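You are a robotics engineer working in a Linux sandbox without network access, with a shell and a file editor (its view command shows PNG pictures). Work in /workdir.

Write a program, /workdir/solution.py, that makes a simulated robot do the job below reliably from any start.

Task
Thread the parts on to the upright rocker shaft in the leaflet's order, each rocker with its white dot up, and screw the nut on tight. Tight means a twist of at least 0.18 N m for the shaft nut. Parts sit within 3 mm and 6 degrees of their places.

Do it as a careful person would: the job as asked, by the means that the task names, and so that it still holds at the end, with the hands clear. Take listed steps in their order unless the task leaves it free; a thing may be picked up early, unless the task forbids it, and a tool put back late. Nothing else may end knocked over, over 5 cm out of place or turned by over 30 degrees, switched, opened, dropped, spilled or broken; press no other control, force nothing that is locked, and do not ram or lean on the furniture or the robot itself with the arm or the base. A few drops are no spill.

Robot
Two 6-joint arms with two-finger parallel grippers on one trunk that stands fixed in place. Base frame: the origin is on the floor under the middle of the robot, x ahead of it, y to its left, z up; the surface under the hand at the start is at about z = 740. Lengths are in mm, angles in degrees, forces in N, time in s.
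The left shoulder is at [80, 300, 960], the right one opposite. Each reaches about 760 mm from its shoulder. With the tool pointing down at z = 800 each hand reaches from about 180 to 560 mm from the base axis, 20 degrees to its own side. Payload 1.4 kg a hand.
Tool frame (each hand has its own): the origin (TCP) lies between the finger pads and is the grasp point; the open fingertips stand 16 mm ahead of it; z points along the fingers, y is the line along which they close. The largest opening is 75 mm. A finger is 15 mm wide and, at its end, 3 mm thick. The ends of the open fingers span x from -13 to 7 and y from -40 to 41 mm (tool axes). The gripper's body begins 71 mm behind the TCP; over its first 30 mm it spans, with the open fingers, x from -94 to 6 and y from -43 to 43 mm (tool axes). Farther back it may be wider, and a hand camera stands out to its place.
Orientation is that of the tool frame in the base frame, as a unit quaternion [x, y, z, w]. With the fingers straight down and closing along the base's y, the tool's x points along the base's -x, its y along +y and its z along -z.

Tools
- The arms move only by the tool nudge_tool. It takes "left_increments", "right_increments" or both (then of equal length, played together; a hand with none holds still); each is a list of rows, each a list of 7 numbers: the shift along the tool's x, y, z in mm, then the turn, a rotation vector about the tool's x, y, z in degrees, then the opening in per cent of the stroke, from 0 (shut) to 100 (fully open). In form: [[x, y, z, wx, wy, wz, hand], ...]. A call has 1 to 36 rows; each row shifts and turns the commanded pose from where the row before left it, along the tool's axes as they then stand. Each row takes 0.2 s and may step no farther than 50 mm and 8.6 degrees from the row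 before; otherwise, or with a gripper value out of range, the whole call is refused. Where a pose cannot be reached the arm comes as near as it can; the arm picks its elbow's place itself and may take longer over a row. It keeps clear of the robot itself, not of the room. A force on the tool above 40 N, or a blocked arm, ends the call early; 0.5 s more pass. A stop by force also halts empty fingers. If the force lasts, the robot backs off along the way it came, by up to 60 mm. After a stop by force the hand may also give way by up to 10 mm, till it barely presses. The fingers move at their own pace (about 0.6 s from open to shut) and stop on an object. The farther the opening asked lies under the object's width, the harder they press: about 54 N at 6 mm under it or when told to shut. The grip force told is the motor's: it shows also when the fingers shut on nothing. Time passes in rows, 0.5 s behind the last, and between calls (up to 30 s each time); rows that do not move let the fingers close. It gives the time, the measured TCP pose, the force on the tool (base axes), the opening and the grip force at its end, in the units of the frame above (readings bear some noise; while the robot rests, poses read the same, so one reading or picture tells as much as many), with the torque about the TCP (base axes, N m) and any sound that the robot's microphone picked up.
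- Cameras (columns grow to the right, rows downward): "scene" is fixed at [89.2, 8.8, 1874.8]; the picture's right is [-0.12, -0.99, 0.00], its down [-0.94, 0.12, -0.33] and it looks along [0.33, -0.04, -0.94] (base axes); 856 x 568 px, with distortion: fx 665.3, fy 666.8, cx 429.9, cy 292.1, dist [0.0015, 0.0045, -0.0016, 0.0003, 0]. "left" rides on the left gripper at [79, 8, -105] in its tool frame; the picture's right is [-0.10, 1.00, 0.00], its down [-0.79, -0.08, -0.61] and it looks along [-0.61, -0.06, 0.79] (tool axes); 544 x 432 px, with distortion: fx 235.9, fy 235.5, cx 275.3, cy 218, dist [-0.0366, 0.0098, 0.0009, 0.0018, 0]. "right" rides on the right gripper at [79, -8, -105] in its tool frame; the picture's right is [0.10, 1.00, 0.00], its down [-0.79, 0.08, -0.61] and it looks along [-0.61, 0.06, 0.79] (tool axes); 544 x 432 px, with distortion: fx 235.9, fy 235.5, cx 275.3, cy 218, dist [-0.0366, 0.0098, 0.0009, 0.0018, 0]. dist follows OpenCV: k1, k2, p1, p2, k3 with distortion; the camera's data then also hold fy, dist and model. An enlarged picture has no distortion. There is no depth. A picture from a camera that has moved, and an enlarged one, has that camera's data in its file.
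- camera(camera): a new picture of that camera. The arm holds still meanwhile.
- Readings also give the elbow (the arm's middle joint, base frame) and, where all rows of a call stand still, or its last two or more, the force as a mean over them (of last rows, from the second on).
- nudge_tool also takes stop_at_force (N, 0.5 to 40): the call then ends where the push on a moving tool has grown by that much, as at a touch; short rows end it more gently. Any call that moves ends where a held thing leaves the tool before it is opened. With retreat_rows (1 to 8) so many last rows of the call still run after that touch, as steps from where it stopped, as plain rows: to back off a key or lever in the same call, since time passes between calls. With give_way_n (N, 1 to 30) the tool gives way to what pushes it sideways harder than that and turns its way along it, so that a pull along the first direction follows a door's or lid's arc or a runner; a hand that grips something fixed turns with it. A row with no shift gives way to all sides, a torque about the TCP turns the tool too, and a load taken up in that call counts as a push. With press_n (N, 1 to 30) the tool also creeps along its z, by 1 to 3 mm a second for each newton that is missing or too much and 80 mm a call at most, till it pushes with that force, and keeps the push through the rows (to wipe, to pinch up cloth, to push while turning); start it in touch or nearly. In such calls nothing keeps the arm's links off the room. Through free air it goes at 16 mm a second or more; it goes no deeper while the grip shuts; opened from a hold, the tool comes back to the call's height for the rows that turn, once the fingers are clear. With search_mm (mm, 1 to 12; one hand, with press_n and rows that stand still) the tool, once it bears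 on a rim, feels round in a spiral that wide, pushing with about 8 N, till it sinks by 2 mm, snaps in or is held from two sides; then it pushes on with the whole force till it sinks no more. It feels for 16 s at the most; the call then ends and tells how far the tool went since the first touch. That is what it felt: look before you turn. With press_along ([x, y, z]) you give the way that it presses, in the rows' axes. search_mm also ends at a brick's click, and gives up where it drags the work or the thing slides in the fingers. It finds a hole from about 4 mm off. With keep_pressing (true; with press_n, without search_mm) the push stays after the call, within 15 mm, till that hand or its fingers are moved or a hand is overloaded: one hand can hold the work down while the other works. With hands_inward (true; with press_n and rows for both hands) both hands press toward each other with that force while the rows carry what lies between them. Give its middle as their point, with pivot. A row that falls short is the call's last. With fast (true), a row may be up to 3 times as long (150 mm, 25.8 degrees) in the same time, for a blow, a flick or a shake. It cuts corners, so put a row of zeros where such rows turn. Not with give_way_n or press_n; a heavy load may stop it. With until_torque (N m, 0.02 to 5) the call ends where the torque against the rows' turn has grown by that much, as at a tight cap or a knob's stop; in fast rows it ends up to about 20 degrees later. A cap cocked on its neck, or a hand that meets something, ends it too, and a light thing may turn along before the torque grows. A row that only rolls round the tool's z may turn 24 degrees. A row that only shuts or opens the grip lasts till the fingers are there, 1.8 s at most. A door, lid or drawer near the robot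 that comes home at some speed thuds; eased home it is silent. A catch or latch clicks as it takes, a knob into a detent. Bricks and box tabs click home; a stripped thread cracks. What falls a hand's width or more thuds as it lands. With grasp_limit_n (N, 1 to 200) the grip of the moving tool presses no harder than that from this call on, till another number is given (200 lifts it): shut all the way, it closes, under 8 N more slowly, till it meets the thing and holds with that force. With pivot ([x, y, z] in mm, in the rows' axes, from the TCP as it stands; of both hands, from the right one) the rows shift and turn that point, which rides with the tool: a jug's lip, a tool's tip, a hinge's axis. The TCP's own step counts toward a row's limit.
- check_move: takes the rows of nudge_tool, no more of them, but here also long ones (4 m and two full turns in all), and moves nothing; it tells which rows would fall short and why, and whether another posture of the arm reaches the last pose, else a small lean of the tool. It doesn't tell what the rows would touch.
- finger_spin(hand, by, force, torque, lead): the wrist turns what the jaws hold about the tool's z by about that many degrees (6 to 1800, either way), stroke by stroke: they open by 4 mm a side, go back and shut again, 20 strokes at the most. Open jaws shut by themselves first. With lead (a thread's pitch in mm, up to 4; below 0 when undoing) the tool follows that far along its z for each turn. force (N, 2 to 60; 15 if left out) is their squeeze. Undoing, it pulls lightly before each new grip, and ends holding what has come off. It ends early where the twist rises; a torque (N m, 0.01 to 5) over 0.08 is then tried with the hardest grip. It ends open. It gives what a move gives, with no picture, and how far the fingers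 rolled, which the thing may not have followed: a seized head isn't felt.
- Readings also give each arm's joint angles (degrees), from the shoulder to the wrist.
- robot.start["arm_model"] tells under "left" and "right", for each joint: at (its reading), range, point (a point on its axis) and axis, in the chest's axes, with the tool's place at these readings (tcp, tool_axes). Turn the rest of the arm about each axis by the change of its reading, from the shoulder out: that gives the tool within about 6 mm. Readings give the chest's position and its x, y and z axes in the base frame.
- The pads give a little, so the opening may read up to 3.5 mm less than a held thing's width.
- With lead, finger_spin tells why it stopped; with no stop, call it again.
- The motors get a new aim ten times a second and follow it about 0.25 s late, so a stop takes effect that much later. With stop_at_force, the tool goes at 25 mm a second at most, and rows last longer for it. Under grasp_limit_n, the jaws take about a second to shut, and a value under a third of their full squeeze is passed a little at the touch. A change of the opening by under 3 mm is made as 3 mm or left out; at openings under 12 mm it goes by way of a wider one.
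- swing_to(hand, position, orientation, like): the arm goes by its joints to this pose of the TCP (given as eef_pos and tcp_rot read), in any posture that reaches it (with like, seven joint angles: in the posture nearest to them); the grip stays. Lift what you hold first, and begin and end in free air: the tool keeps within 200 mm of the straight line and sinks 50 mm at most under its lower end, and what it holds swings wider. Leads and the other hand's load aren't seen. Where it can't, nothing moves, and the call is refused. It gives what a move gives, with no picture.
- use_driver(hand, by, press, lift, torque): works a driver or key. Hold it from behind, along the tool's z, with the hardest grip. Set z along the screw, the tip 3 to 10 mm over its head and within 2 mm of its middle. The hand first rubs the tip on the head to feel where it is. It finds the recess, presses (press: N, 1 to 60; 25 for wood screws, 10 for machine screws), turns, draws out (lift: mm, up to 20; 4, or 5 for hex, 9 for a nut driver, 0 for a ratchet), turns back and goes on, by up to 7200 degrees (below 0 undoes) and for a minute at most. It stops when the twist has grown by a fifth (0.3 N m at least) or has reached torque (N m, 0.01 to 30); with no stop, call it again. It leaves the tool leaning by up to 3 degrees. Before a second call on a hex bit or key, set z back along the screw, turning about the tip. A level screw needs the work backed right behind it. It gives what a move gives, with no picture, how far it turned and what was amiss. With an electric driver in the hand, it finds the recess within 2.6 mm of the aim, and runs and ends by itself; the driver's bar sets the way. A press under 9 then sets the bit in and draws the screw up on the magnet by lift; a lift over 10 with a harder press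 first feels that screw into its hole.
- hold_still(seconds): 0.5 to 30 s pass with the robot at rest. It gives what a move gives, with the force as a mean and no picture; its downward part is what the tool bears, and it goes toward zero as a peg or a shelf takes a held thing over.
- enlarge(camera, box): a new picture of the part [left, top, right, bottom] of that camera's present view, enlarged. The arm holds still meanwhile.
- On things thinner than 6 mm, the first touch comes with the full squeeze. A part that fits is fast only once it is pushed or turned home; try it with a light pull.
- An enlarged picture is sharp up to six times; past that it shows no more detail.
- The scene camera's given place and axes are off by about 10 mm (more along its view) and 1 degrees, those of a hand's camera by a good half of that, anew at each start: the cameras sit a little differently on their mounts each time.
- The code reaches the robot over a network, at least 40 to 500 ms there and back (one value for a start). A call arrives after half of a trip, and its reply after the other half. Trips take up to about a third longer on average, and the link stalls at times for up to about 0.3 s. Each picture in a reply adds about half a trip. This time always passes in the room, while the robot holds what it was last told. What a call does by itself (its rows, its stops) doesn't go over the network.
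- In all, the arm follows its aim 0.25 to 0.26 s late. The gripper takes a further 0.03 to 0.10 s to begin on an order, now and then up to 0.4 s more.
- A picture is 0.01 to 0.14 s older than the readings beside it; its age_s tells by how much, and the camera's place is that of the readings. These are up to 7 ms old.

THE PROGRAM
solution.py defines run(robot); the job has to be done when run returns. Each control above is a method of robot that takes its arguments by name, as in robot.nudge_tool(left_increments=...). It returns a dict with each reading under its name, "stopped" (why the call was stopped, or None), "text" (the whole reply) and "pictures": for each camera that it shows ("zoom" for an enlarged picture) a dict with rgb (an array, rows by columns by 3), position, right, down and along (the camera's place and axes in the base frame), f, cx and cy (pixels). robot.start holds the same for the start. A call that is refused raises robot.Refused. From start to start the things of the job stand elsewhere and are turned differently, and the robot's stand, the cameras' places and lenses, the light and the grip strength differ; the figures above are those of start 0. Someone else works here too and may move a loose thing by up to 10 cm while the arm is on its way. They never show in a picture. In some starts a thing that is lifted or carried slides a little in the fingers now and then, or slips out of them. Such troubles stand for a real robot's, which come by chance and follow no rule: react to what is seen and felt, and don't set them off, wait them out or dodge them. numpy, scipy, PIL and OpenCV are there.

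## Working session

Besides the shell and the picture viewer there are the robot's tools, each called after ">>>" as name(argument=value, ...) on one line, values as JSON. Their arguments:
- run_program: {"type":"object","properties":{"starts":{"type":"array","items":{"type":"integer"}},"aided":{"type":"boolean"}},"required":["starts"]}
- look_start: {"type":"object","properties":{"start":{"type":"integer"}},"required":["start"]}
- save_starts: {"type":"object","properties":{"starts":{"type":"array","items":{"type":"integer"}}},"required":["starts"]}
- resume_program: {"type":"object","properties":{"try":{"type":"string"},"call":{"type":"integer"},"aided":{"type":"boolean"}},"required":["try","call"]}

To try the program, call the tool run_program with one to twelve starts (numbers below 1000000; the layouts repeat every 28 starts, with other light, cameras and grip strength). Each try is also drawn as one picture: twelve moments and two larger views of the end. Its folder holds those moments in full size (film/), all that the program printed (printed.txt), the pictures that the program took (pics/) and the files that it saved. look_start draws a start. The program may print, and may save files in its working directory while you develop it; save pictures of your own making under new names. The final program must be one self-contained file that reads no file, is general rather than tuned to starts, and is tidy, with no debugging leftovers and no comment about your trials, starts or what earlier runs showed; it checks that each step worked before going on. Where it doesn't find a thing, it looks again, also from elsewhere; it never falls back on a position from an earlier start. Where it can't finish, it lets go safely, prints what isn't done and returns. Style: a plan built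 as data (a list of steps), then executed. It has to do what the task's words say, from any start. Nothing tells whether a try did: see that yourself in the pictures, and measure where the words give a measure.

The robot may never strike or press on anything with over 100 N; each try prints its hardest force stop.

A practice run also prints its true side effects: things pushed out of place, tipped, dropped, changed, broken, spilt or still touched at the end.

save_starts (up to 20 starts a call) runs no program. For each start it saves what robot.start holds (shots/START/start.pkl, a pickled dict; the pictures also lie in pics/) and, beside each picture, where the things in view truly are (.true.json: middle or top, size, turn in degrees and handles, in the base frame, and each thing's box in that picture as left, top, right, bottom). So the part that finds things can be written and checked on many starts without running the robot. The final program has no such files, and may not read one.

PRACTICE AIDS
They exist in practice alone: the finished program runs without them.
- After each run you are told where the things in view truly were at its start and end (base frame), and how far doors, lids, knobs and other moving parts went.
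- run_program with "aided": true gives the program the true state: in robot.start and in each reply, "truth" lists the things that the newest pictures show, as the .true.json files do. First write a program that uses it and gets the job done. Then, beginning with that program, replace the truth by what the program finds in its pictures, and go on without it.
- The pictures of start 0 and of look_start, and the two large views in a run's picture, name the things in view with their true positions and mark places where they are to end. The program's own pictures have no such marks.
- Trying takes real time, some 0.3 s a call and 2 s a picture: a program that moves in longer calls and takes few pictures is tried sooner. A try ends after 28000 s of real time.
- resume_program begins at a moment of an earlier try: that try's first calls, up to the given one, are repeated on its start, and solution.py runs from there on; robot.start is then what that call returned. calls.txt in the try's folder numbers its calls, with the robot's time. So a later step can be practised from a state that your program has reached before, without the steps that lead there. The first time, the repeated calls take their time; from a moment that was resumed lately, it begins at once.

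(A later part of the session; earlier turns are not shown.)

```bash
cd /workdir && cat src/k_job.py
```

```text
# ---------------------------------------------------------------- the job

PLATE_VIEWS = [(0, 170, 170, 10), (-40, 150, 230, 25), (40, 150, 230, 25), (0, 110, 245, 35)]
FULL, LIGHT, GUIDING = 200, 6, 15     # grips, N
LOOKOUTS = [(230, 5, 50, 0, 13, 0), (230, -40, 50, 0, 13, 0), (380, -25, 70, 0, 26, 0)]     # polar, of the left hand
PITCH = 1.5
SNUG, TIGHT, TWIST, TWIST_PER_DEGREE = 0.15, 0.27, 0.40, 0.0027      # N m, as read: the joints add a little


def steps_between(start, end, pitch):
    return np.linspace(start, end, int(np.max(np.abs(np.subtract(end, start)) / pitch)) + 2)[1:]


class Job:
    def __init__(self, robot):
        self.robot, self.bench = robot, Bench(robot)
        self.arms = [Arm(robot, name) for name in SIDES]
        self.tried = []     # the holds that have been tried for the part that is due
        self.evictions, self.regrips, self.twist = 0, 0, 0.0

    # -- getting ready

    def clear_view(self):
        for arm in self.arms:
            start = to_polar(arm.side, arm.pose)
            arm.glide([[*start[:2], 50, 0, 35, 0], [230, start[1], 50, 0, 20, 0], self.parking(arm)])

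    @staticmethod
    def parking(arm):
        return np.array([230, 80 * arm.side, 50, 0, 20, 0])

    def is_parked(self, arm):
        return norm(arm.miss(from_polar(arm.side, self.parking(arm))[0])[:3]) < 50

    def park(self, arm):
        if not self.is_parked(arm):
            arm.travel(from_polar(arm.side, self.parking(arm))[0], self.bench.room())

    def look_around(self, notice):
        """Holds each hand's camera high over the bench, for what the scene camera does not show."""
        for arm in self.arms:
            arm.open_to(75)
            for lookout in LOOKOUTS:
                arm.glide([np.multiply(lookout, [1, arm.side, 1, 1, 1, 1])])
                notice(arm)
            arm.glide([self.parking(arm)])

    def find_shaft(self):
        bench = self.bench
        if not bench.find_plate([Chart(bench.overview())]):
            charts = []
            self.look_around(lambda arm: charts.append(Chart(arm.overview())))
            if not bench.find_plate(charts):
                raise Trouble("the plate with the shaft is not to be seen")
        bench.survey()

    def calibrate_arms(self):
        for arm in self.arms:
            self.calibrate(arm)
            self.park(arm)

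    def calibrate(self, arm):
        """Looks at the plate and its shaft from several sides to learn how far the arm's readings are off."""
        plate, room = self.bench.plate, self.bench.room()
        corners = carry(plate, np.vstack([SLAB, ROD]))
        sightings = 0
        for slant, distance, height, lean in PLATE_VIEWS:
            heading = to_polar(arm.side, plate)[1] + slant
            places = [plate[:3, 3] + turn(UP * heading) @ [-distance - more, 0, height] for more in range(0, 200, 20)]
            views = hand_pose(places, heading, lean)
            views = views[ease(arm, views[:, None], room, 75) > 6]
            if len(views) and arm.route(views[0], room, 22) is not None:
                arm.travel(views[0], room)
                if sightings < 2:
                    arm.calibrate_camera()
                exact = spread(*np.zeros(6))
                sightings += arm.find(arm.view(corners, exact), FIXTURE, plate, exact, 0.45, (), 60) is not None
        if not sightings:
            raise Trouble(f"the {arm.name} hand's camera does not find the plate")

    def make_room(self):
        """Gets parts that lie hard by the shaft into the open before the stack stands in the way."""
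        while self.evictions < 6:
            self.evictions += 1
            self.bench.survey()
            choice = eviction(self.bench, self.arms)
            if choice is None:
                break
            getattr(self, choice.how)(choice)

    # -- on the bench

    def come_down(self, choice, height, opening):
        """Brings the fingertips on to the axis of a loose part, looking at it twice on the way."""
        part, (arm, slant, lean, _) = choice.part, choice.hold
        kind, room = part.kind, self.bench.room_without(part)
        arm.open_to(WIDE, grasp_limit_n=FULL)
        arm.travel(hand_on(part.frame, height + HOVER, slant, lean), self.bench.room())
        self.bench.parts.remove(part)
        for above, doubt in ((16, spread(6, 6, 0.5, 0.3, 0.3, 3)), (0, spread(1, 1, 0.5, 0.3, 0.3, 1))):
            frame = arm.find(arm.view(part.corners, doubt), kind.solids, part.frame, doubt, 0.42)
            if frame is None:
                raise Trouble(f"the {kind.name} is not where it lay")
            part.frame = level(frame[:3, 3], yaw_of(frame if kind.sides else part.frame))
            if bench_ease([choice.hold], part.frame, height, opening, room)[0] < -4:
                raise Trouble(f"the {kind.name} lies otherwise than it did")
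            if arm.opening > opening + 5:
                arm.open_to(opening)
            arm.move([hand_on(part.frame, height + above, slant, lean)], 10.0)
        arm.settle(hand_on(part.frame, height, slant, lean), (2.0, 2.0, 1.5))

    def pick(self, choice):
        arm = choice.hold.arm
        self.come_down(choice, choice.part.kind.grip_height, WIDE)
        self.take_hold(arm, choice.part, FULL)
        arm.move([moved(arm.pose, HOVER * UP)], 12.0)
        self.check_load(arm)

    @staticmethod
    def take_hold(arm, part, force):
        kind, held = part.kind, inverse(arm.pose) @ part.frame
        held[1, 3] = -held[1, 2] * kind.grip_height
        arm.open_to(0, grasp_limit_n=force)
        if not kind.width - 5 < arm.opening < kind.width + 3:
            raise Trouble(f"the fingers have not got the {kind.name} by its hub")
        arm.load = Part(kind, held)

    @staticmethod
    def check_load(arm):
        if arm.opening < arm.load.kind.width - 8:
            raise Trouble(f"the {arm.load.kind.name} has left the fingers")

    def see_load(self, arm, also=(), screens=()):
        """Measures how the part sits in the hand; gives the picture, which takes in some more points."""
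        self.check_load(arm)
        kind, heading = arm.load.kind, yaw_of(arm.pose) + 180
        picture = arm.picture(np.vstack([carry(arm.pose, arm.load.corners), *also]), 10)
        expected = arm.load_pose
        expected = moved(expected, -arm.pose[:3, 1] * carry(arm.load.frame, kind.grip_height * UP)[1])
        screens = arm.hand_solids() + list(screens)
        for slip in (1, 3):
            doubt = turned_spread(heading, 2 * slip, 0.3, 2 * slip, 1, 5 * slip, 5 * slip)
            fit = locate(picture, kind.solids, expected, doubt, screens, 40 * slip)
            if fit.quality > 0.5:
                break
        if fit.quality < 0.3:
            raise Trouble(f"the {kind.name} is not to be made out in the hand")
        arm.load.frame = inverse(arm.pose) @ fit.frame
        return picture

    @staticmethod
    def bearing_at(arm, frame):
        """The pose of the hand that has its load in this pose."""
        return frame @ inverse(arm.load.frame)

    def lay_down(self, arm, place):
        arm.travel(self.bearing_at(arm, moved(place, HOVER * UP)), self.bench.room())
        self.see_load(arm)
        arm.move([self.bearing_at(arm, moved(place, 6 * UP))], 12.0)
        arm.move([self.bearing_at(arm, moved(place, -1 * UP))], 3.0, free=False)
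        self.let_go(arm, WIDE)
        arm.move([moved(arm.pose, HOVER * UP)], 12.0)

    @staticmethod
    def let_go(arm, opening):
        arm.load = None
        arm.open_to(opening)

    def lay(self, choice):
        self.pick(choice)
        self.lay_down(choice.hold.arm, choice.goal)
        self.park(choice.hold.arm)

    def slide(self, choice):
        part, (arm, slant, lean, _) = choice.part, choice.hold
        self.come_down(choice, part.kind.height + 1, 0)
        end = level([*choice.goal[:2, 3], part.frame[2, 3]], yaw_of(part.frame))
        arm.move([hand_on(frame, part.kind.height + 1, slant, lean) for frame in
                  (pose(place, end[:3, :3]) for place in steps_between(part.frame[:3, 3], end[:3, 3], 8))], 10.0)
        arm.move([moved(arm.pose, HOVER * UP)], 10.0)
        self.park(arm)

    def seek(self, kind):
        """The loose parts of this kind."""
        bench = self.bench
        bench.survey()
        if not bench.loose(kind):
            bench.strangers = []
            bench.survey()
        if not bench.loose(kind):
            bench.strangers = []
            self.look_around(lambda arm: bench.note_lumps(bench.chart(arm.overview()), arm.picture))
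        if not bench.loose(kind):
            raise Trouble(f"no {kind.name} is to be seen")
        return bench.loose(kind)

    def fetch(self, kind):
        """Gets a part of this kind into a hand, in a hold that can take it to its seat."""
        for _ in range(6):
            choice = choose(self.bench, self.arms, self.seek(kind), self.tried)
            self.tried.append(choice.hold)
            if choice.how == "take":
                self.pick(choice)
                return choice.hold, choice.goal
            getattr(self, choice.how)(choice)
            self.tried.pop()
        raise Trouble(f"no good hold on a {kind.name} was found")

    # -- on the shaft

    def see_shaft(self, arm, height):
        """Measures the load and, about this height, the shaft; gives the place of the shaft's foot as it seems."""
        bench = self.bench
        centre = bench.on_shaft(height)
        below = [moved(centre, rise * UP)[:3, 3] for rise in (-45, 0)]
        picture = self.see_load(arm, below, placed(shaft(), bench.plate))
        solids = placed(shaft(bench.seat), bench.plate)
        if height < bench.seat + 40:
            solids += bench.stack[-1].solids if bench.stack else placed(plate(), bench.plate)
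        solids = [(solid, inverse(centre) @ frame) for solid, frame in solids]
        screens = arm.hand_solids() + Part(arm.load.kind, arm.load_pose).solids
        frame = arm.find(picture, solids, centre, spread(*np.zeros(6)), 0.2, screens, 8)
        if frame is None:
            raise Trouble("the shaft is not to be made out")
        return frame[:3, 3] - height * UP

    def aim_at_tip(self, arm, heading):
        """Brings the load just over the tip; gives its pose there, taken down to the shaft's foot."""
        for height in (10, 4):
            foot = level(self.see_shaft(arm, TIP), self.yaw_for(arm, heading))
            target = self.bearing_at(arm, moved(foot, (TIP + height) * UP))
            if arm.freedom(target[None])[0] < -4:
                raise Trouble(f"the {arm.load.kind.name} has turned in the fingers")
            arm.move([target], 6.0)
        arm.settle(target, (1.5, 1.5, 6))
        return foot

    def mount(self, arm, heading, height, slack):
        """Sets the load on the shaft at a height under the tip, and aims anew whenever it catches."""
        over_tip = level(self.bench.on_shaft(OVER_TIP)[:3, 3], self.yaw_for(arm, heading))
        arm.travel(self.bearing_at(arm, over_tip), self.bench.room())
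        for _ in range(4):
            foot = self.aim_at_tip(arm, heading)
            if self.sink(arm, foot, height, 2.5, slack):
                return foot
            arm.move([self.bearing_at(arm, moved(foot, OVER_TIP * UP))], 6.0)
        raise Trouble(f"the {arm.load.kind.name} does not go on to the shaft")

    @staticmethod
    def yaw_for(arm, heading):
        """The yaw that the load has when it is level and the hand has this heading."""
        return heading + 90 - np.degrees(np.arctan2(arm.load.frame[1, 1], arm.load.frame[1, 0]))

    def sink(self, arm, foot, height, step, slack):
        """Takes the load down the shaft to a height; tells whether it has got there."""
        target = self.bearing_at(arm, moved(foot, height * UP))
        start = arm.pose[2, 3] - target[2, 3]
        arm.move([moved(target, rise * UP) for rise in steps_between(start, 0, step)], step + 3, free=False)
        if arm.miss(target)[2] < -slack:
            arm.move([moved(target, 0.8 * max(arm.miss(target)[2], -10) * UP)], step + 3, free=False)
        self.check_load(arm)
        return arm.miss(target)[2] >= -slack

    def lower(self, arm, foot, height, step, slack):
        """Sinks the load to a height; where it jams, it is eased up and centred on the shaft anew."""
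        for _ in range(3):
            if self.sink(arm, foot, height, step, slack):
                return
            arm.move([moved(arm.pose, 4 * UP)], 4.0, free=False)
            foot = level(self.see_shaft(arm, arm.load_pose[2, 3] - TABLE), yaw_of(foot))
        raise Trouble(f"the {arm.load.kind.name} does not go down the shaft")

    def lean_back(self, arm, frame, lean):
        """Lets the load, which the shaft keeps level, turn between the fingers while the hand leans further."""
        start = self.bearing_at(arm, frame)
        centre = frame[:3, 3] + arm.load.kind.grip_height * UP
        angles = steps_between(0, to_polar(arm.side, start)[4] - lean, 3.0)
        poses = [swung(start, centre, start[:3, 1] * angle) for angle in angles]
        arm.open_to(0, grasp_limit_n=LIGHT)
        arm.move(poses, 7.0, free=False)
        arm.load.frame = inverse(poses[-1]) @ frame
        arm.open_to(0, grasp_limit_n=GUIDING)

    def swing(self, arm, frame, angle):
        arm.move([self.bearing_at(arm, moved(frame, spin=UP * part)) for part in steps_between(0, angle, 5.0)],
                 12.0, free=False)

    def leave_seat(self, arm):
        self.let_go(arm, arm.load.kind.width + 14)
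        arm.move([backed_off(arm.pose)], 10.0)
        self.park(arm)

    def thread(self, kind):
        bench = self.bench
        (arm, _, lean, _), course = self.fetch(kind)
        foot = self.mount(arm, course.first, TIP - 9, 5.0)
        middle = max(LEAN_HEIGHT, bench.seat + 3)
        self.lower(arm, foot, middle, 4.0, 6.0)
        if course.lean != lean:
            self.lean_back(arm, moved(foot, middle * UP), course.lean)
        if kind.sides:
            self.swing(arm, moved(foot, middle * UP), wrap(bench.seat_yaw - yaw_of(foot)))
            foot = level(foot[:3, 3], bench.seat_yaw)
            for above, step in ((16, 10.0), (5, 4.0)):
                self.lower(arm, foot, min(middle, bench.seat + course.drop + above), step, 8.0)
                foot = level(self.see_shaft(arm, bench.seat), bench.seat_yaw)
        self.lower(arm, foot, bench.seat + course.drop + 0.5, 4.0, 6.0)
        self.leave_seat(arm)

    def is_threaded(self, kind):
        self.bench.newest, self.regrips = self.bench.find_on_shaft(kind), 0
        if self.bench.newest:
            self.tried = []
        return self.bench.newest is not None

    def see_on_shaft(self, arm, part):
        """The pose of a part on the shaft, as it seems to an empty hand."""
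        doubt = spread(0.3, 0.3, 1.5, 1, 1, 1)
        screens = placed(shaft(), self.bench.plate)
        frame = arm.find(arm.view(part.corners, doubt), part.kind.solids, part.frame, doubt, 0.35, screens)
        if frame is None:
            raise Trouble(f"the {part.kind.name} is not to be made out on the shaft")
        return level(frame[:3, 3], yaw_of(part.frame))

    def amiss(self):
        """Whether the newest part is too far from its place; a little more passes once it has been put right."""
        bench, part, slack = self.bench, self.bench.newest, 0.5 * self.regrips
        askew = abs(wrap(yaw_of(part.frame) - bench.seat_yaw)) if part.kind.sides else 0
        return askew > min(2.5, 5.5 - bench.lead) + slack or part.frame[2, 3] - TABLE - bench.seat > 3.5 + slack

    def put_right(self, kind):
        """Takes the newest part by its hub once more, if need be, to turn it to its place and push it home."""
        if not self.amiss():
            return
        bench, part = self.bench, self.bench.newest
        self.regrips += 1
        bench.survey()
        (arm, slant, lean, _), angle = best_regrip(bench, self.arms, part)
        arm.open_to(kind.width + 18, grasp_limit_n=FULL)
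        arm.travel(backed_off(hand_on(part.frame, kind.grip_height, slant, lean)), bench.room())
        frame = self.see_on_shaft(arm, part)
        grip = hand_on(frame, kind.grip_height, slant, lean)
        arm.move([grip], 8.0)
        arm.settle(grip)
        self.take_hold(arm, Part(kind, frame), GUIDING)
        self.swing(arm, moved(frame, 2 * UP), angle)
        foot = moved(frame, (TABLE - part.frame[2, 3]) * UP, angle * UP)
        self.lower(arm, foot, bench.seat, 4.0, 6.0)
        self.leave_seat(arm)

    def is_in_place(self, kind):
        bench = self.bench
        if self.regrips:
            bench.newest = bench.find_on_shaft(kind) or bench.newest
        if self.amiss():
            return False
        bench.stack.append(Part(kind, level(bench.on_shaft(bench.seat)[:3, 3], yaw_of(bench.newest.frame))))
        bench.newest = None
        return True

    # -- the nut

    def start_nut(self, kind):
        """Sets the nut on the tip and turns it into the thread."""
        (arm, *_), course = self.fetch(kind)
        foot = self.mount(arm, course.first, THREAD_START, 4.0)
        self.swing(arm, moved(foot, (THREAD_START - 1.5) * UP), -FIRST_TURN)
        self.leave_seat(arm)

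    def tighten(self, kind):
        """Runs the nut down stroke by stroke until it is snug, and then turns it on until the twist is there.

        That last turn is brisk, since the stack creeps round for as long as the nut drags on it.
        """
        bench, nut = self.bench, self.bench.newest
        arm, lean, first, span = best_strokes(bench, self.arms)

        def around(angles, press=0.0):
            return grip_pose(nut.frame[:3, 3] + (kind.grip_height - press) * UP, first - angles, lean)

        arm.open_to(WIDE, grasp_limit_n=FULL)
        arm.travel(backed_off(around(0)), bench.room())
        nut.frame = self.see_on_shaft(arm, nut)
        arm.move([around(0)], 8.0)
        for stroke in range(int(9 * 360 / span)):
            if stroke % 4 == 0:
                nut.frame = self.see_on_shaft(arm, nut)
            arm.settle(around(0))
            self.take_hold(arm, nut, FULL)
            snug = self.twist >= SNUG
            angle = min(span, (TWIST - self.twist) / TWIST_PER_DEGREE) if snug else span
            self.twist = arm.wring(around(steps_between(0, angle, 8.0), 1.0), None if snug else SNUG)
            self.let_go(arm, WIDE)
            if self.twist >= TIGHT:
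                break
            angle = wrap(first + 180 - yaw_of(arm.pose))
            nut.frame[2, 3] = max(nut.frame[2, 3] - PITCH * angle / 360, TABLE + bench.seat - 2)
            arm.move(around(steps_between(angle, 0, 8.0)), 17.0)
        arm.move([backed_off(arm.pose)], 10.0)
        self.park(arm)

    def is_tight(self, kind):
        bench = self.bench
        bench.newest = bench.find_on_shaft(kind) or bench.newest
        return self.twist >= TIGHT and bench.newest.frame[2, 3] < TABLE + bench.seat + 3

    # -- when a step fails

    def withdraw(self, arm):
        """Lets go of what a hand holds, on the shaft or in a clearing on the bench, and parks the hand."""
        bench = self.bench
        held = arm.load is not None and arm.opening > arm.load.kind.width - 8
        at_shaft = arm.pose[2, 3] > TABLE + SEAT and bench.away(arm.pose) < 30
        if held and not (at_shaft and arm.load_pose[2, 3] < TABLE + TIP - 3):
            arm.move([moved(arm.pose, 20 * UP)], 6.0)
            self.lay_down(arm, best_clearing(bench, arm))
        else:
            self.let_go(arm, max(WIDE, arm.opening + 10) if arm.opening > 6 else 0)
            if at_shaft:
                arm.move([backed_off(arm.pose)], 10.0)
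            elif arm.pose[2, 3] < TABLE + HOVER:
                arm.move([moved(arm.pose, HOVER * UP)], 10.0)
        self.park(arm)

    def recover(self):
        for arm in self.arms if self.bench.top is not None else ():
            for _ in range(3):
                if self.is_parked(arm) or self.attempt("withdraw", self.withdraw, arm):
                    break

    def attempt(self, name, act, *things):
        """Tells whether an act went through, and says why not."""
        try:
            act(*things)
            return True
        except (Trouble, self.robot.Refused) as trouble:
            print(f"{name}: {trouble}")
            return False


Step = namedtuple("Step", "name act check things", defaults=(None, ()))
PLAN = [Step("clear the scene camera's view", Job.clear_view),
        Step("find the shaft", Job.find_shaft),
        Step("calibrate the arms", Job.calibrate_arms),
        Step("make room round the shaft", Job.make_room),
        *(step for kind in ORDER for step in (
            Step(f"thread on a {kind.name}", Job.thread, Job.is_threaded, [kind]),
            Step(f"set the {kind.name} in its place", Job.put_right, Job.is_in_place, [kind]))),
        Step("start the nut on its thread", Job.start_nut, Job.is_threaded, [NUT]),
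        Step("screw the nut on tight", Job.tighten, Job.is_tight, [NUT])]
TRIES = 8


def carry_out(job, step):
    for _ in range(TRIES):
        went_through = job.attempt(step.name, step.act, job, *step.things)
        if not went_through:
            job.recover()
        if step.check(job, *step.things) if step.check else went_through:
            return True
    return False


def run(robot):
    job = Job(robot)
    for number, step in enumerate(PLAN):
        if not carry_out(job, step):
            print("Not done:", ", ".join(step.name for step in PLAN[number:]))
            return
```

```bash
cd /workdir && cat src/f_arm.py src/i_bench.py
```

```text
# ---------------------------------------------------------------- arms

class Trouble(Exception):
    """A step did not go as it should."""


class Wire:
    """An open line of edges."""

    frame = np.eye(4)

    def __init__(self, corners):
        self.corners = corners

    def edges(self, eye, pitch):
        return [line_points(a, b, pitch) for a, b in zip(self.corners, self.corners[1:])]

    def holds(self, points):
        return np.zeros(points.shape[:-1], bool)


def error_rates(side, poses):
    """How the hand's true pose depends on errors of the joints, the arm's stand and the tool, and on sag."""
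    _, points, axes = posture(side, poses)
    tcp, tool = poses[..., None, :3, 3], np.swapaxes(poses[..., :3, :3], -1, -2)
    stand = np.eye(3) + 0 * tool

    def turns(about, through):
        return np.concatenate([np.radians(np.cross(about, tcp - through)), about], -1)

    def shifts(along):
        return np.concatenate([along, 0 * along], -1)

    levers = ((points[..., 4:5, :] - points[..., 1:4, :]) * np.cross(axes[..., 1:4, :], UP)).sum(-1) / 300
    sag = turns(axes, points)[..., 1:4, :] * (levers - [0.9, 0.6, 0.1])[..., None]
    return np.swapaxes(np.concatenate([turns(axes, points), sag, shifts(tool), turns(tool, tcp), shifts(stand),
                                       turns(stand[..., :2, :], points[..., :1, :])], -2), -1, -2)


ERROR_DOUBT = spread(1.5, 1.5, 1.5, 2.5, 2, 2, 0.6, 0.6, 1.5, 3, 2, 3, 0.6, 0.6, 0.6, 16, 14, 5, 0.8, 0.8)
LOCAL_DOUBT = spread(1.0, 1.0, 0.8, 0.2, 0.2, 0.2)


def friction(side, reading):
    """Degrees by which each joint trails its aim; at the shoulder that grows with the reach."""
    reach = norm((carry(reading, WRIST) - foot_of(side))[:2])
    return np.array([0.22, 0.0018 * reach, 0.38, 0.33, 0.35, 0.25])


class Arm:
    """One arm with its camera. It learns from its pictures how far its readings are off, and moves in true poses."""

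    def __init__(self, robot, name):
        self.robot, self.name, self.side = robot, name, SIDES[name]
        self.error, self.doubt = np.zeros(len(ERROR_DOUBT)), ERROR_DOUBT.copy()
        self.rng = np.random.default_rng(0)
        self.adrift = True        # the robot's own aim is not known exactly
        self.ways = np.zeros(6)   # the way each joint went last
        self.take(robot.start)
        self.aim, self.grip = self.reading.copy(), 100.0
        self.load = None          # the part in the hand, with its pose in the tool's frame
        self.lens = robot.start["pictures"][name]
        self.told_mount = inverse(self.reading) @ camera_pose(self.lens)
        self.mount, self.mount_quality = self.told_mount, 0.2

    def take(self, reply):
        self.reading = pose(reply[self.name + "_eef_pos"],
                            Rotation.from_quat(reply[self.name + "_tcp_rot"]).as_matrix())
        self.opening, self.torque = reply[self.name + "_opening"], reply[self.name + "_torque"]
        self.hitch = reply["stopped"] or next((why for key, why in reply.items() if "out of reach" in key), None)
        self.adrift |= bool(self.hitch)

    def offset(self, poses, readings, sign):
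        twist = sign * error_rates(self.side, readings) @ self.error
        result = poses.copy()
        result[..., :3, 3] += twist[..., :3]
        result[..., :3, :3] = Rotation.from_rotvec(twist[..., 3:], degrees=True).as_matrix() @ poses[..., :3, :3]
        return result

    @property
    def pose(self):
        return self.offset(self.reading, self.reading, 1)

    @property
    def load_pose(self):
        return self.pose @ self.load.frame

    def readings_for(self, poses):
        return self.offset(poses, self.offset(poses, poses, -1), -1)

    def freedom(self, poses):
        """For each pose the degrees left to the end of a joint, or the millimetres left to the robot's own body."""
        readings = self.readings_for(poses)
        spare = body_gap(self.side, readings)
        readings[:, 2, 3] += 5
        return np.minimum(freedom(posture(self.side, readings)[0]), spare)

    # -- moving

    def send(self, rows, **options):
        for first in range(0, len(rows), 36):
            self.take(self.robot.nudge_tool(**{self.name + "_increments": rows[first:first + 36]}, **options))
            if self.hitch:
                break
        if self.adrift:
            self.aim = self.reading.copy()
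        return not self.hitch

    def rows_to(self, aim, step):
        change = difference(aim, self.aim)
        count = int(max(norm(change[:3]) / step, norm(change[3:]) / min(step / 2, 8.5))) + 1
        rows = []
        for _ in range(count):
            back = self.aim[:3, :3].T
            rows.append([*(back @ change[:3] / count).tolist(), *(back @ change[3:] / count).tolist(), self.grip])
            self.aim = moved(self.aim, change[:3] / count, change[3:] / count)
        return rows

    def rest(self, count=1):
        return [[0.0] * 6 + [self.grip]] * count

    def leading(self, reading):
        """The aim that brings the hand to a reading against the friction of the joints."""
        signs = np.array([-self.side, 1, 1, 1, self.side, -self.side])
        lead = error_rates(self.side, reading)[:, :6] @ (signs * self.ways * friction(self.side, reading))
        return moved(reading, lead[:3], lead[3:])

    def follow(self, poses, step=40.0, free=True, **options):
        """Goes through true poses; False after a stop. A free move also shows where the robot's own aim lies."""
        readings = self.readings_for(np.array(poses))
        rows = []
        for reading, way in zip(readings, np.diff(posture(self.side, np.array([self.reading, *readings]))[0], axis=0)):
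            self.ways = np.clip(self.ways + way / 0.12, -1, 1)
            rows += self.rows_to(self.leading(reading), step)
        if not self.send(rows + self.rest(), **options):
            return False
        if free:
            lag = difference(self.leading(self.reading), self.aim) * (1.0 if self.adrift else 0.3)
            self.aim, self.adrift = moved(self.aim, lag[:3], lag[3:]), False
        return True

    def move(self, poses, step=40.0, free=True):
        if not self.follow(poses, step, free):
            raise Trouble(f"the {self.name} hand was stopped: {self.hitch}")
        if free and norm(self.miss(poses[-1])[:3]) > 25:
            raise Trouble(f"the {self.name} hand is off its way")

    def glide(self, stops):
        """Goes through polar stops that are known to be in free air."""
        self.move(from_polar(self.side, sweep(np.array([to_polar(self.side, self.pose), *stops]), 28.0))[1:])

    def wring(self, poses, limit):
        """Turns the load clockwise through these poses, or up to a twist; gives the twist at the end."""
        if self.follow(poses, 17.0, free=False, **{"until_torque": limit} if limit else {}):
            return self.torque[2]
        if "torque" not in self.hitch:
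            raise Trouble(f"the {self.name} hand was stopped: {self.hitch}")
        return limit

    def miss(self, target):
        return difference(target, self.pose)

    def settle(self, target, within=(1.5, 1.5, 1.5)):
        """Tries until the hand is about so near the target along x, y and z."""
        for _ in range(5):
            if norm(self.miss(target)[:3] / within) < 1:
                return
            self.move([target], 10.0)
        if norm(self.miss(target)[:3] / within) > 4:
            raise Trouble(f"the {self.name} hand does not get to its place")

    def open_to(self, width, **options):
        self.grip = float(np.clip(width / 0.75, 0, 100))
        self.send(self.rest(), **options)

    def route(self, target, room, gap):
        """Poses along a way to the target that leaves about this gap, or None. A load stays over the bench."""
        load = [Block(self.load.corners, drawn=False)] if self.load else []
        ends = np.array([to_polar(self.side, self.pose), to_polar(self.side, target)])
        opening = max(self.opening, 0.75 * self.grip)
        end_poses = from_polar(self.side, ends)
        end_gaps, end_freedom = room.clearance(self.side, end_poses, opening, load), self.freedom(end_poses)
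        least_inland = min(room.inland(end_poses).min() - 15, 60) if load else 0

        def free(stops):
            poses = from_polar(self.side, stops)
            growth = 0.008 * gap * norm(poses[:, None, :3, 3] - end_poses[:, :3, 3])
            able = self.freedom(poses) >= np.minimum((end_freedom - 3 + growth / 3).min(1), gap / 3)
            able &= room.inland(poses) >= least_inland
            if able.any():
                needed = np.minimum((end_gaps - 2 + growth[able]).min(1), gap)
                able[able] = room.clearance(self.side, poses[able], opening, load) >= needed
            return able

        way = find_way(ends, free, self.rng)
        return None if way is None else from_polar(self.side, sweep(shortened(way, free, self.rng), 6.0 + gap))

    def travel(self, target, room):
        for gap in (22, 14, 8, 4):
            way = self.route(target, room, gap)
            if way is not None:
                return self.move(way[1:])
        raise Trouble(f"there is no free way for the {self.name} hand")

    # -- looking

    def picture(self, points, margin=12.0):
        """An enlarged picture of the surroundings of some points."""
        whole = Picture(dict(self.lens, dist=None), self.pose @ self.mount)
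        shot = zoom(self.robot, self.name, whole, points, margin, 4.0)
        self.reading = camera_pose(shot) @ inverse(self.told_mount)
        return Picture(shot, self.pose @ self.mount)

    def hand_solids(self):
        return placed(fingers(round(self.opening)) + [PALM], self.pose)

    def without_hand(self, picture):
        for hull, frame in self.hand_solids():
            picture.hide(carry(frame, hull.corners))
        return picture

    def overview(self):
        shot = self.robot.camera(camera=self.name)["pictures"][self.name]
        return self.without_hand(Picture(shot, self.pose @ self.mount))

    def view(self, corners, doubt):
        """A picture, with the hand left out, of where a thing with these corners may be."""
        doubt = doubt + self.doubt_at(np.mean(corners, 0))
        return self.without_hand(self.picture(corners, 8 + 2 * np.sqrt(np.trace(doubt[:3, :3]))))

    def find(self, picture, solids, expected, doubt, least, screens=(), tries=24):
        """Fits a thing near where it is expected, and learns from that; gives its pose, or None."""
        doubt = doubt + self.doubt_at(expected[:3, 3])
        fit = locate(picture, solids, expected, doubt, screens, tries)
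        if fit.quality < least:
            return None
        if surprise(fit.frame, expected, doubt) > 40:
            return fit.frame
        seen = self.learn(fit, expected, doubt)
        picture.frame = self.pose @ self.mount
        return seen

    def calibrate_camera(self):
        """Finds from the outline of the open fingers where the camera sits on the hand."""
        shot = self.robot.enlarge(camera=self.name, box=[160, 150, 390, 330])["pictures"]["zoom"]
        picture = Picture(shot, self.told_mount)
        edges = placed([Wire((FINGER_EDGE + [0, self.opening / 2, 0]) * [1, sign, 1]) for sign in (1, -1)], np.eye(4))
        (_, start), = search(picture, edges, [pose(self.told_mount[:3, 2] * d) for d in range(-30, 31, 2)], 20)
        fit = refine([picture], edges, start, spread(9, 6, 9, 0.4, 0.4, 0.4), prior=np.eye(4))
        if fit.quality > self.mount_quality:
            self.mount, self.mount_quality = inverse(fit.frame) @ self.told_mount, fit.quality

    def rates_at(self, place):
        """How a thing at this place seems to move as the errors change."""
        rates = -error_rates(self.side, self.reading)
        rates[:3] += np.radians(np.cross(rates[3:].T, place - self.pose[:3, 3])).T
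        return rates

    def doubt_at(self, place):
        rates = self.rates_at(place)
        return rates @ self.doubt @ rates.T + LOCAL_DOUBT

    def learn(self, fit, expected, doubt):
        """Corrects the errors from where a thing was seen; gives its pose as it seems after that."""
        in_hand = inverse(self.pose) @ fit.frame
        gain = self.doubt @ self.rates_at(expected[:3, 3]).T @ np.linalg.inv(doubt)
        self.error = self.error + gain @ difference(fit.frame, expected)
        self.doubt = self.doubt - gain @ (doubt - fit.doubt) @ gain.T
        return self.pose @ in_hand


def zoom(robot, camera, whole, points, margin, most):
    pixels = whole.project(points)
    half = (np.ptp(pixels, axis=0) / 2 + margin * whole.scale(np.mean(points, 0))) / whole.size
    half = np.clip(half.max(), 0.5 / most, 0.5) * whole.size
    middle = np.clip((pixels.min(0) + pixels.max(0)) / 2, half, whole.size - half)
    corners = np.r_[middle - half, middle + half].round().astype(int).tolist()
    return robot.enlarge(camera=camera, box=corners)["pictures"]["zoom"]


# ---------------------------------------------------------------- the bench

FIXTURE = placed(plate() + shaft(), np.eye(4))
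BASE, END = placed(plate(), np.eye(4)), placed(shaft(SHOULDER - 2), pose(-TIP * UP))
SLAB = box((-50, -40, 0), (50, 40, 19)).corners
ROD = box((-12, -12, 0), (12, 12, TIP)).corners
CUPBOARD = box((-1200, 40, -TABLE), (-390, 900, 1200)).corners     # in the plate's frame
LEAD = 0.36     # degrees: a good half of what the nut, as it gets tight, drags each part round on the one below


def columns(places, radius, height):
    """Balls that fill upright columns on these places."""
    return np.array([[x, y, TABLE + z, radius] for x, y, _ in places
                     for z in np.arange(radius, height, 1.5 * radius)]).reshape(-1, 4)


def straightened(picture, frame):
    """A pose of the fixture, set right by where its plate and the end of its shaft show, each by itself."""
    for _ in range(3):
        base = refine([picture], BASE, frame, spread(2, 2, 0, 0, 0, 1), placed(shaft(), frame)).frame
        end = locate(picture, END, base @ pose(TIP * UP), spread(2, 2, 0, 0, 0, 0), tries=1, pitch=0.5).frame
        frame = moved(base, spin=np.degrees(np.cross(base[:3, 2], unit(end[:3, 3] - base[:3, 3]))))
    return frame


class Bench:
    """What is known of the plate with its stack, of the loose parts, and of what else is in the way."""

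    def __init__(self, robot):
        self.robot, self.correction = robot, np.eye(4)
        self.plate = self.whole = self.top = None
        self.newest = None     # a part that is on the shaft but not yet known to sit in its place
        self.stack, self.parts, self.strangers, self.walls, self.clearings = [], [], [], [], []

    @property
    def seat(self):
        """How high over the bench the next part comes to sit."""
        return SEAT + sum(part.kind.height for part in self.stack)

    @property
    def lead(self):
        """How far the next part is set out of line with the plate, against the drag of the nut."""
        return LEAD * (len(self.stack) + 1)

    @property
    def seat_yaw(self):
        return yaw_of(self.plate) + self.lead

    @property
    def threaded(self):
        return self.stack + [self.newest] * (self.newest is not None)

    @property
    def finished(self):
        """The parts as they will sit on the shaft."""
        seats = np.cumsum([SEAT] + [kind.height for kind in ORDER])
        return [Part(kind, self.on_shaft(seat)) for kind, seat in zip(ORDER, seats)]

    def loose(self, kind):
        return [part for part in self.parts if part.kind is kind]

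    def on_shaft(self, height):
        return moved(self.plate, height * UP)

    def away(self, frame):
        """How far a thing is from the shaft."""
        return norm(frame[:2, 3] - self.plate[:2, 3])

    def overview(self):
        shot = self.robot.camera(camera="scene")["pictures"]["scene"]
        self.whole = Picture(shot, self.correction @ camera_pose(shot))
        return self.whole

    def picture(self, points, margin):
        shot = zoom(self.robot, "scene", self.whole, points, margin, 6.0)
        return Picture(shot, self.correction @ camera_pose(shot))

    def find_plate(self, charts):
        """Finds the plate among the lumps on some charts, and from its upright shaft how the scene camera is tilted."""
        for sizes, chart in itertools.product(((24, 55), (7, 24)), charts):
            for place, _ in sorted(chart.lumps(*sizes), key=lambda lump: norm(lump[0][:2])):
                picture = self.picture([place, place + TIP * UP], 70)
                guesses = [level(place, yaw) for yaw in range(0, 180, 10)]
                rough = best_fit(picture, FIXTURE, guesses, 45, spread(25, 25, 12, 1, 1, 20), pitch=2.0).frame
                fit = locate(picture, FIXTURE, level(rough[:3, 3], yaw_of(rough)), spread(3, 3, 12, 1, 1, 2), (), 40)
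                if fit.quality > 0.56:
                    seen = straightened(picture, fit.frame)
                    upright = turn_vector(level(UP, yaw_of(seen)) @ inverse(seen))
                    found = on_table(swung(seen, picture.frame[:3, 3], upright), picture)
                    self.correction = found @ inverse(seen) @ self.correction
                    self.plate = moved(found, spin=UP * 180 * (found[:2, 1] @ found[:2, 3] < 0))
                    return True
        return False

    def chart(self, picture):
        chart = Chart(picture)
        for corners in [carry(self.plate, SLAB), carry(self.plate, ROD)] + [part.corners for part in self.threaded]:
            chart.account_for(corners)
        return chart

    def survey(self):
        """Brings the list of loose things up to date from the scene camera."""
        chart = self.chart(self.overview())
        self.parts = [part for part in self.parts if chart.wood[chart.under(part.balls[:, :3])].mean() < 0.3]
        self.strangers = [place for place in self.strangers if not chart.wood[cell_of(place)]]
        self.note_lumps(chart, self.picture)
        self.walls, self.top = chart.walls(), chart.top
        self.clearings = [place for place in chart.clearings() if 120 < norm(place - self.plate[:3, 3]) < 290]

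    def note_lumps(self, chart, closer):
        """Looks closely at each lump that is new."""
        for part in self.parts:
            chart.account_for(part.corners)
        picture = None
        for place, _ in chart.lumps(7, 24):
            known = [*self.strangers, *(ball[:3] for part in self.parts for ball in part.balls)]
            if norm(place - self.plate[:3, 3]) > 520 or any(norm(place[:2] - other[:2]) < 14 for other in known):
                continue
            if picture is None or not picture.shows(picture.project(place + ring_points(50, 0, 30)[0])).all():
                picture = closer([place], 55)
            part = identify(picture, place, placed(shaft(), self.plate))
            if part is None:
                self.strangers.append(place)
            elif all(norm(part.frame[:3, 3] - other.frame[:3, 3]) > 15 for other in self.parts):
                self.parts.append(part)

    def find_on_shaft(self, kind):
        """The part of this kind that the scene camera shows on the shaft over the stack, or None."""
        self.overview()
        picture = self.picture([self.on_shaft(height)[:3, 3] for height in (self.seat, TIP)], 42)
        yaws = range(0, 360, 10) if kind.sides else [0]
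        for heights in ([self.seat], np.arange(self.seat + 8, TIP, 10)):
            guesses = [moved(self.on_shaft(height), spin=yaw * UP) for height in heights for yaw in yaws]
            fit = best_fit(picture, kind.solids, guesses, 3, spread(1, 1, 3, 1, 1, 20), placed(shaft(), self.plate))
            sight, aside = fit.frame[:3, 3] - picture.frame[:3, 3], (self.plate - fit.frame)[:2, 3]
            frame = moved(fit.frame, sight * (aside @ sight[:2]) / (sight[:2] @ sight[:2]))
            height = frame[2, 3] - TABLE
            if fit.quality > (0.47 if kind.sides else 0.57) and self.away(frame) < 2 and height > self.seat - 5:
                return Part(kind, level(self.on_shaft(height)[:3, 3], yaw_of(frame)))
        return None

    def room(self, things=None, with_shaft=True):
        """What is in the way: the fixed things and these parts, or all the parts as they are."""
        slab = carry(self.plate, list(itertools.product(range(-40, 41, 16), range(-30, 31, 15), [7])))
        balls = [np.c_[slab, np.full(len(slab), 11)], columns(self.strangers, 16, 60), columns(self.walls, 10, 140)]
        balls += [part.balls for part in (self.parts + self.threaded if things is None else things)]
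        balls += [columns([self.plate[:3, 3]], 8, TIP)] * with_shaft
        return Room(balls, [Block(carry(self.plate, CUPBOARD), drawn=False)], self.top)

    def room_without(self, part):
        return self.room([other for other in self.parts if other is not part] + self.threaded)

    def room_off_shaft(self):
        return self.room(self.parts, with_shaft=False)
```

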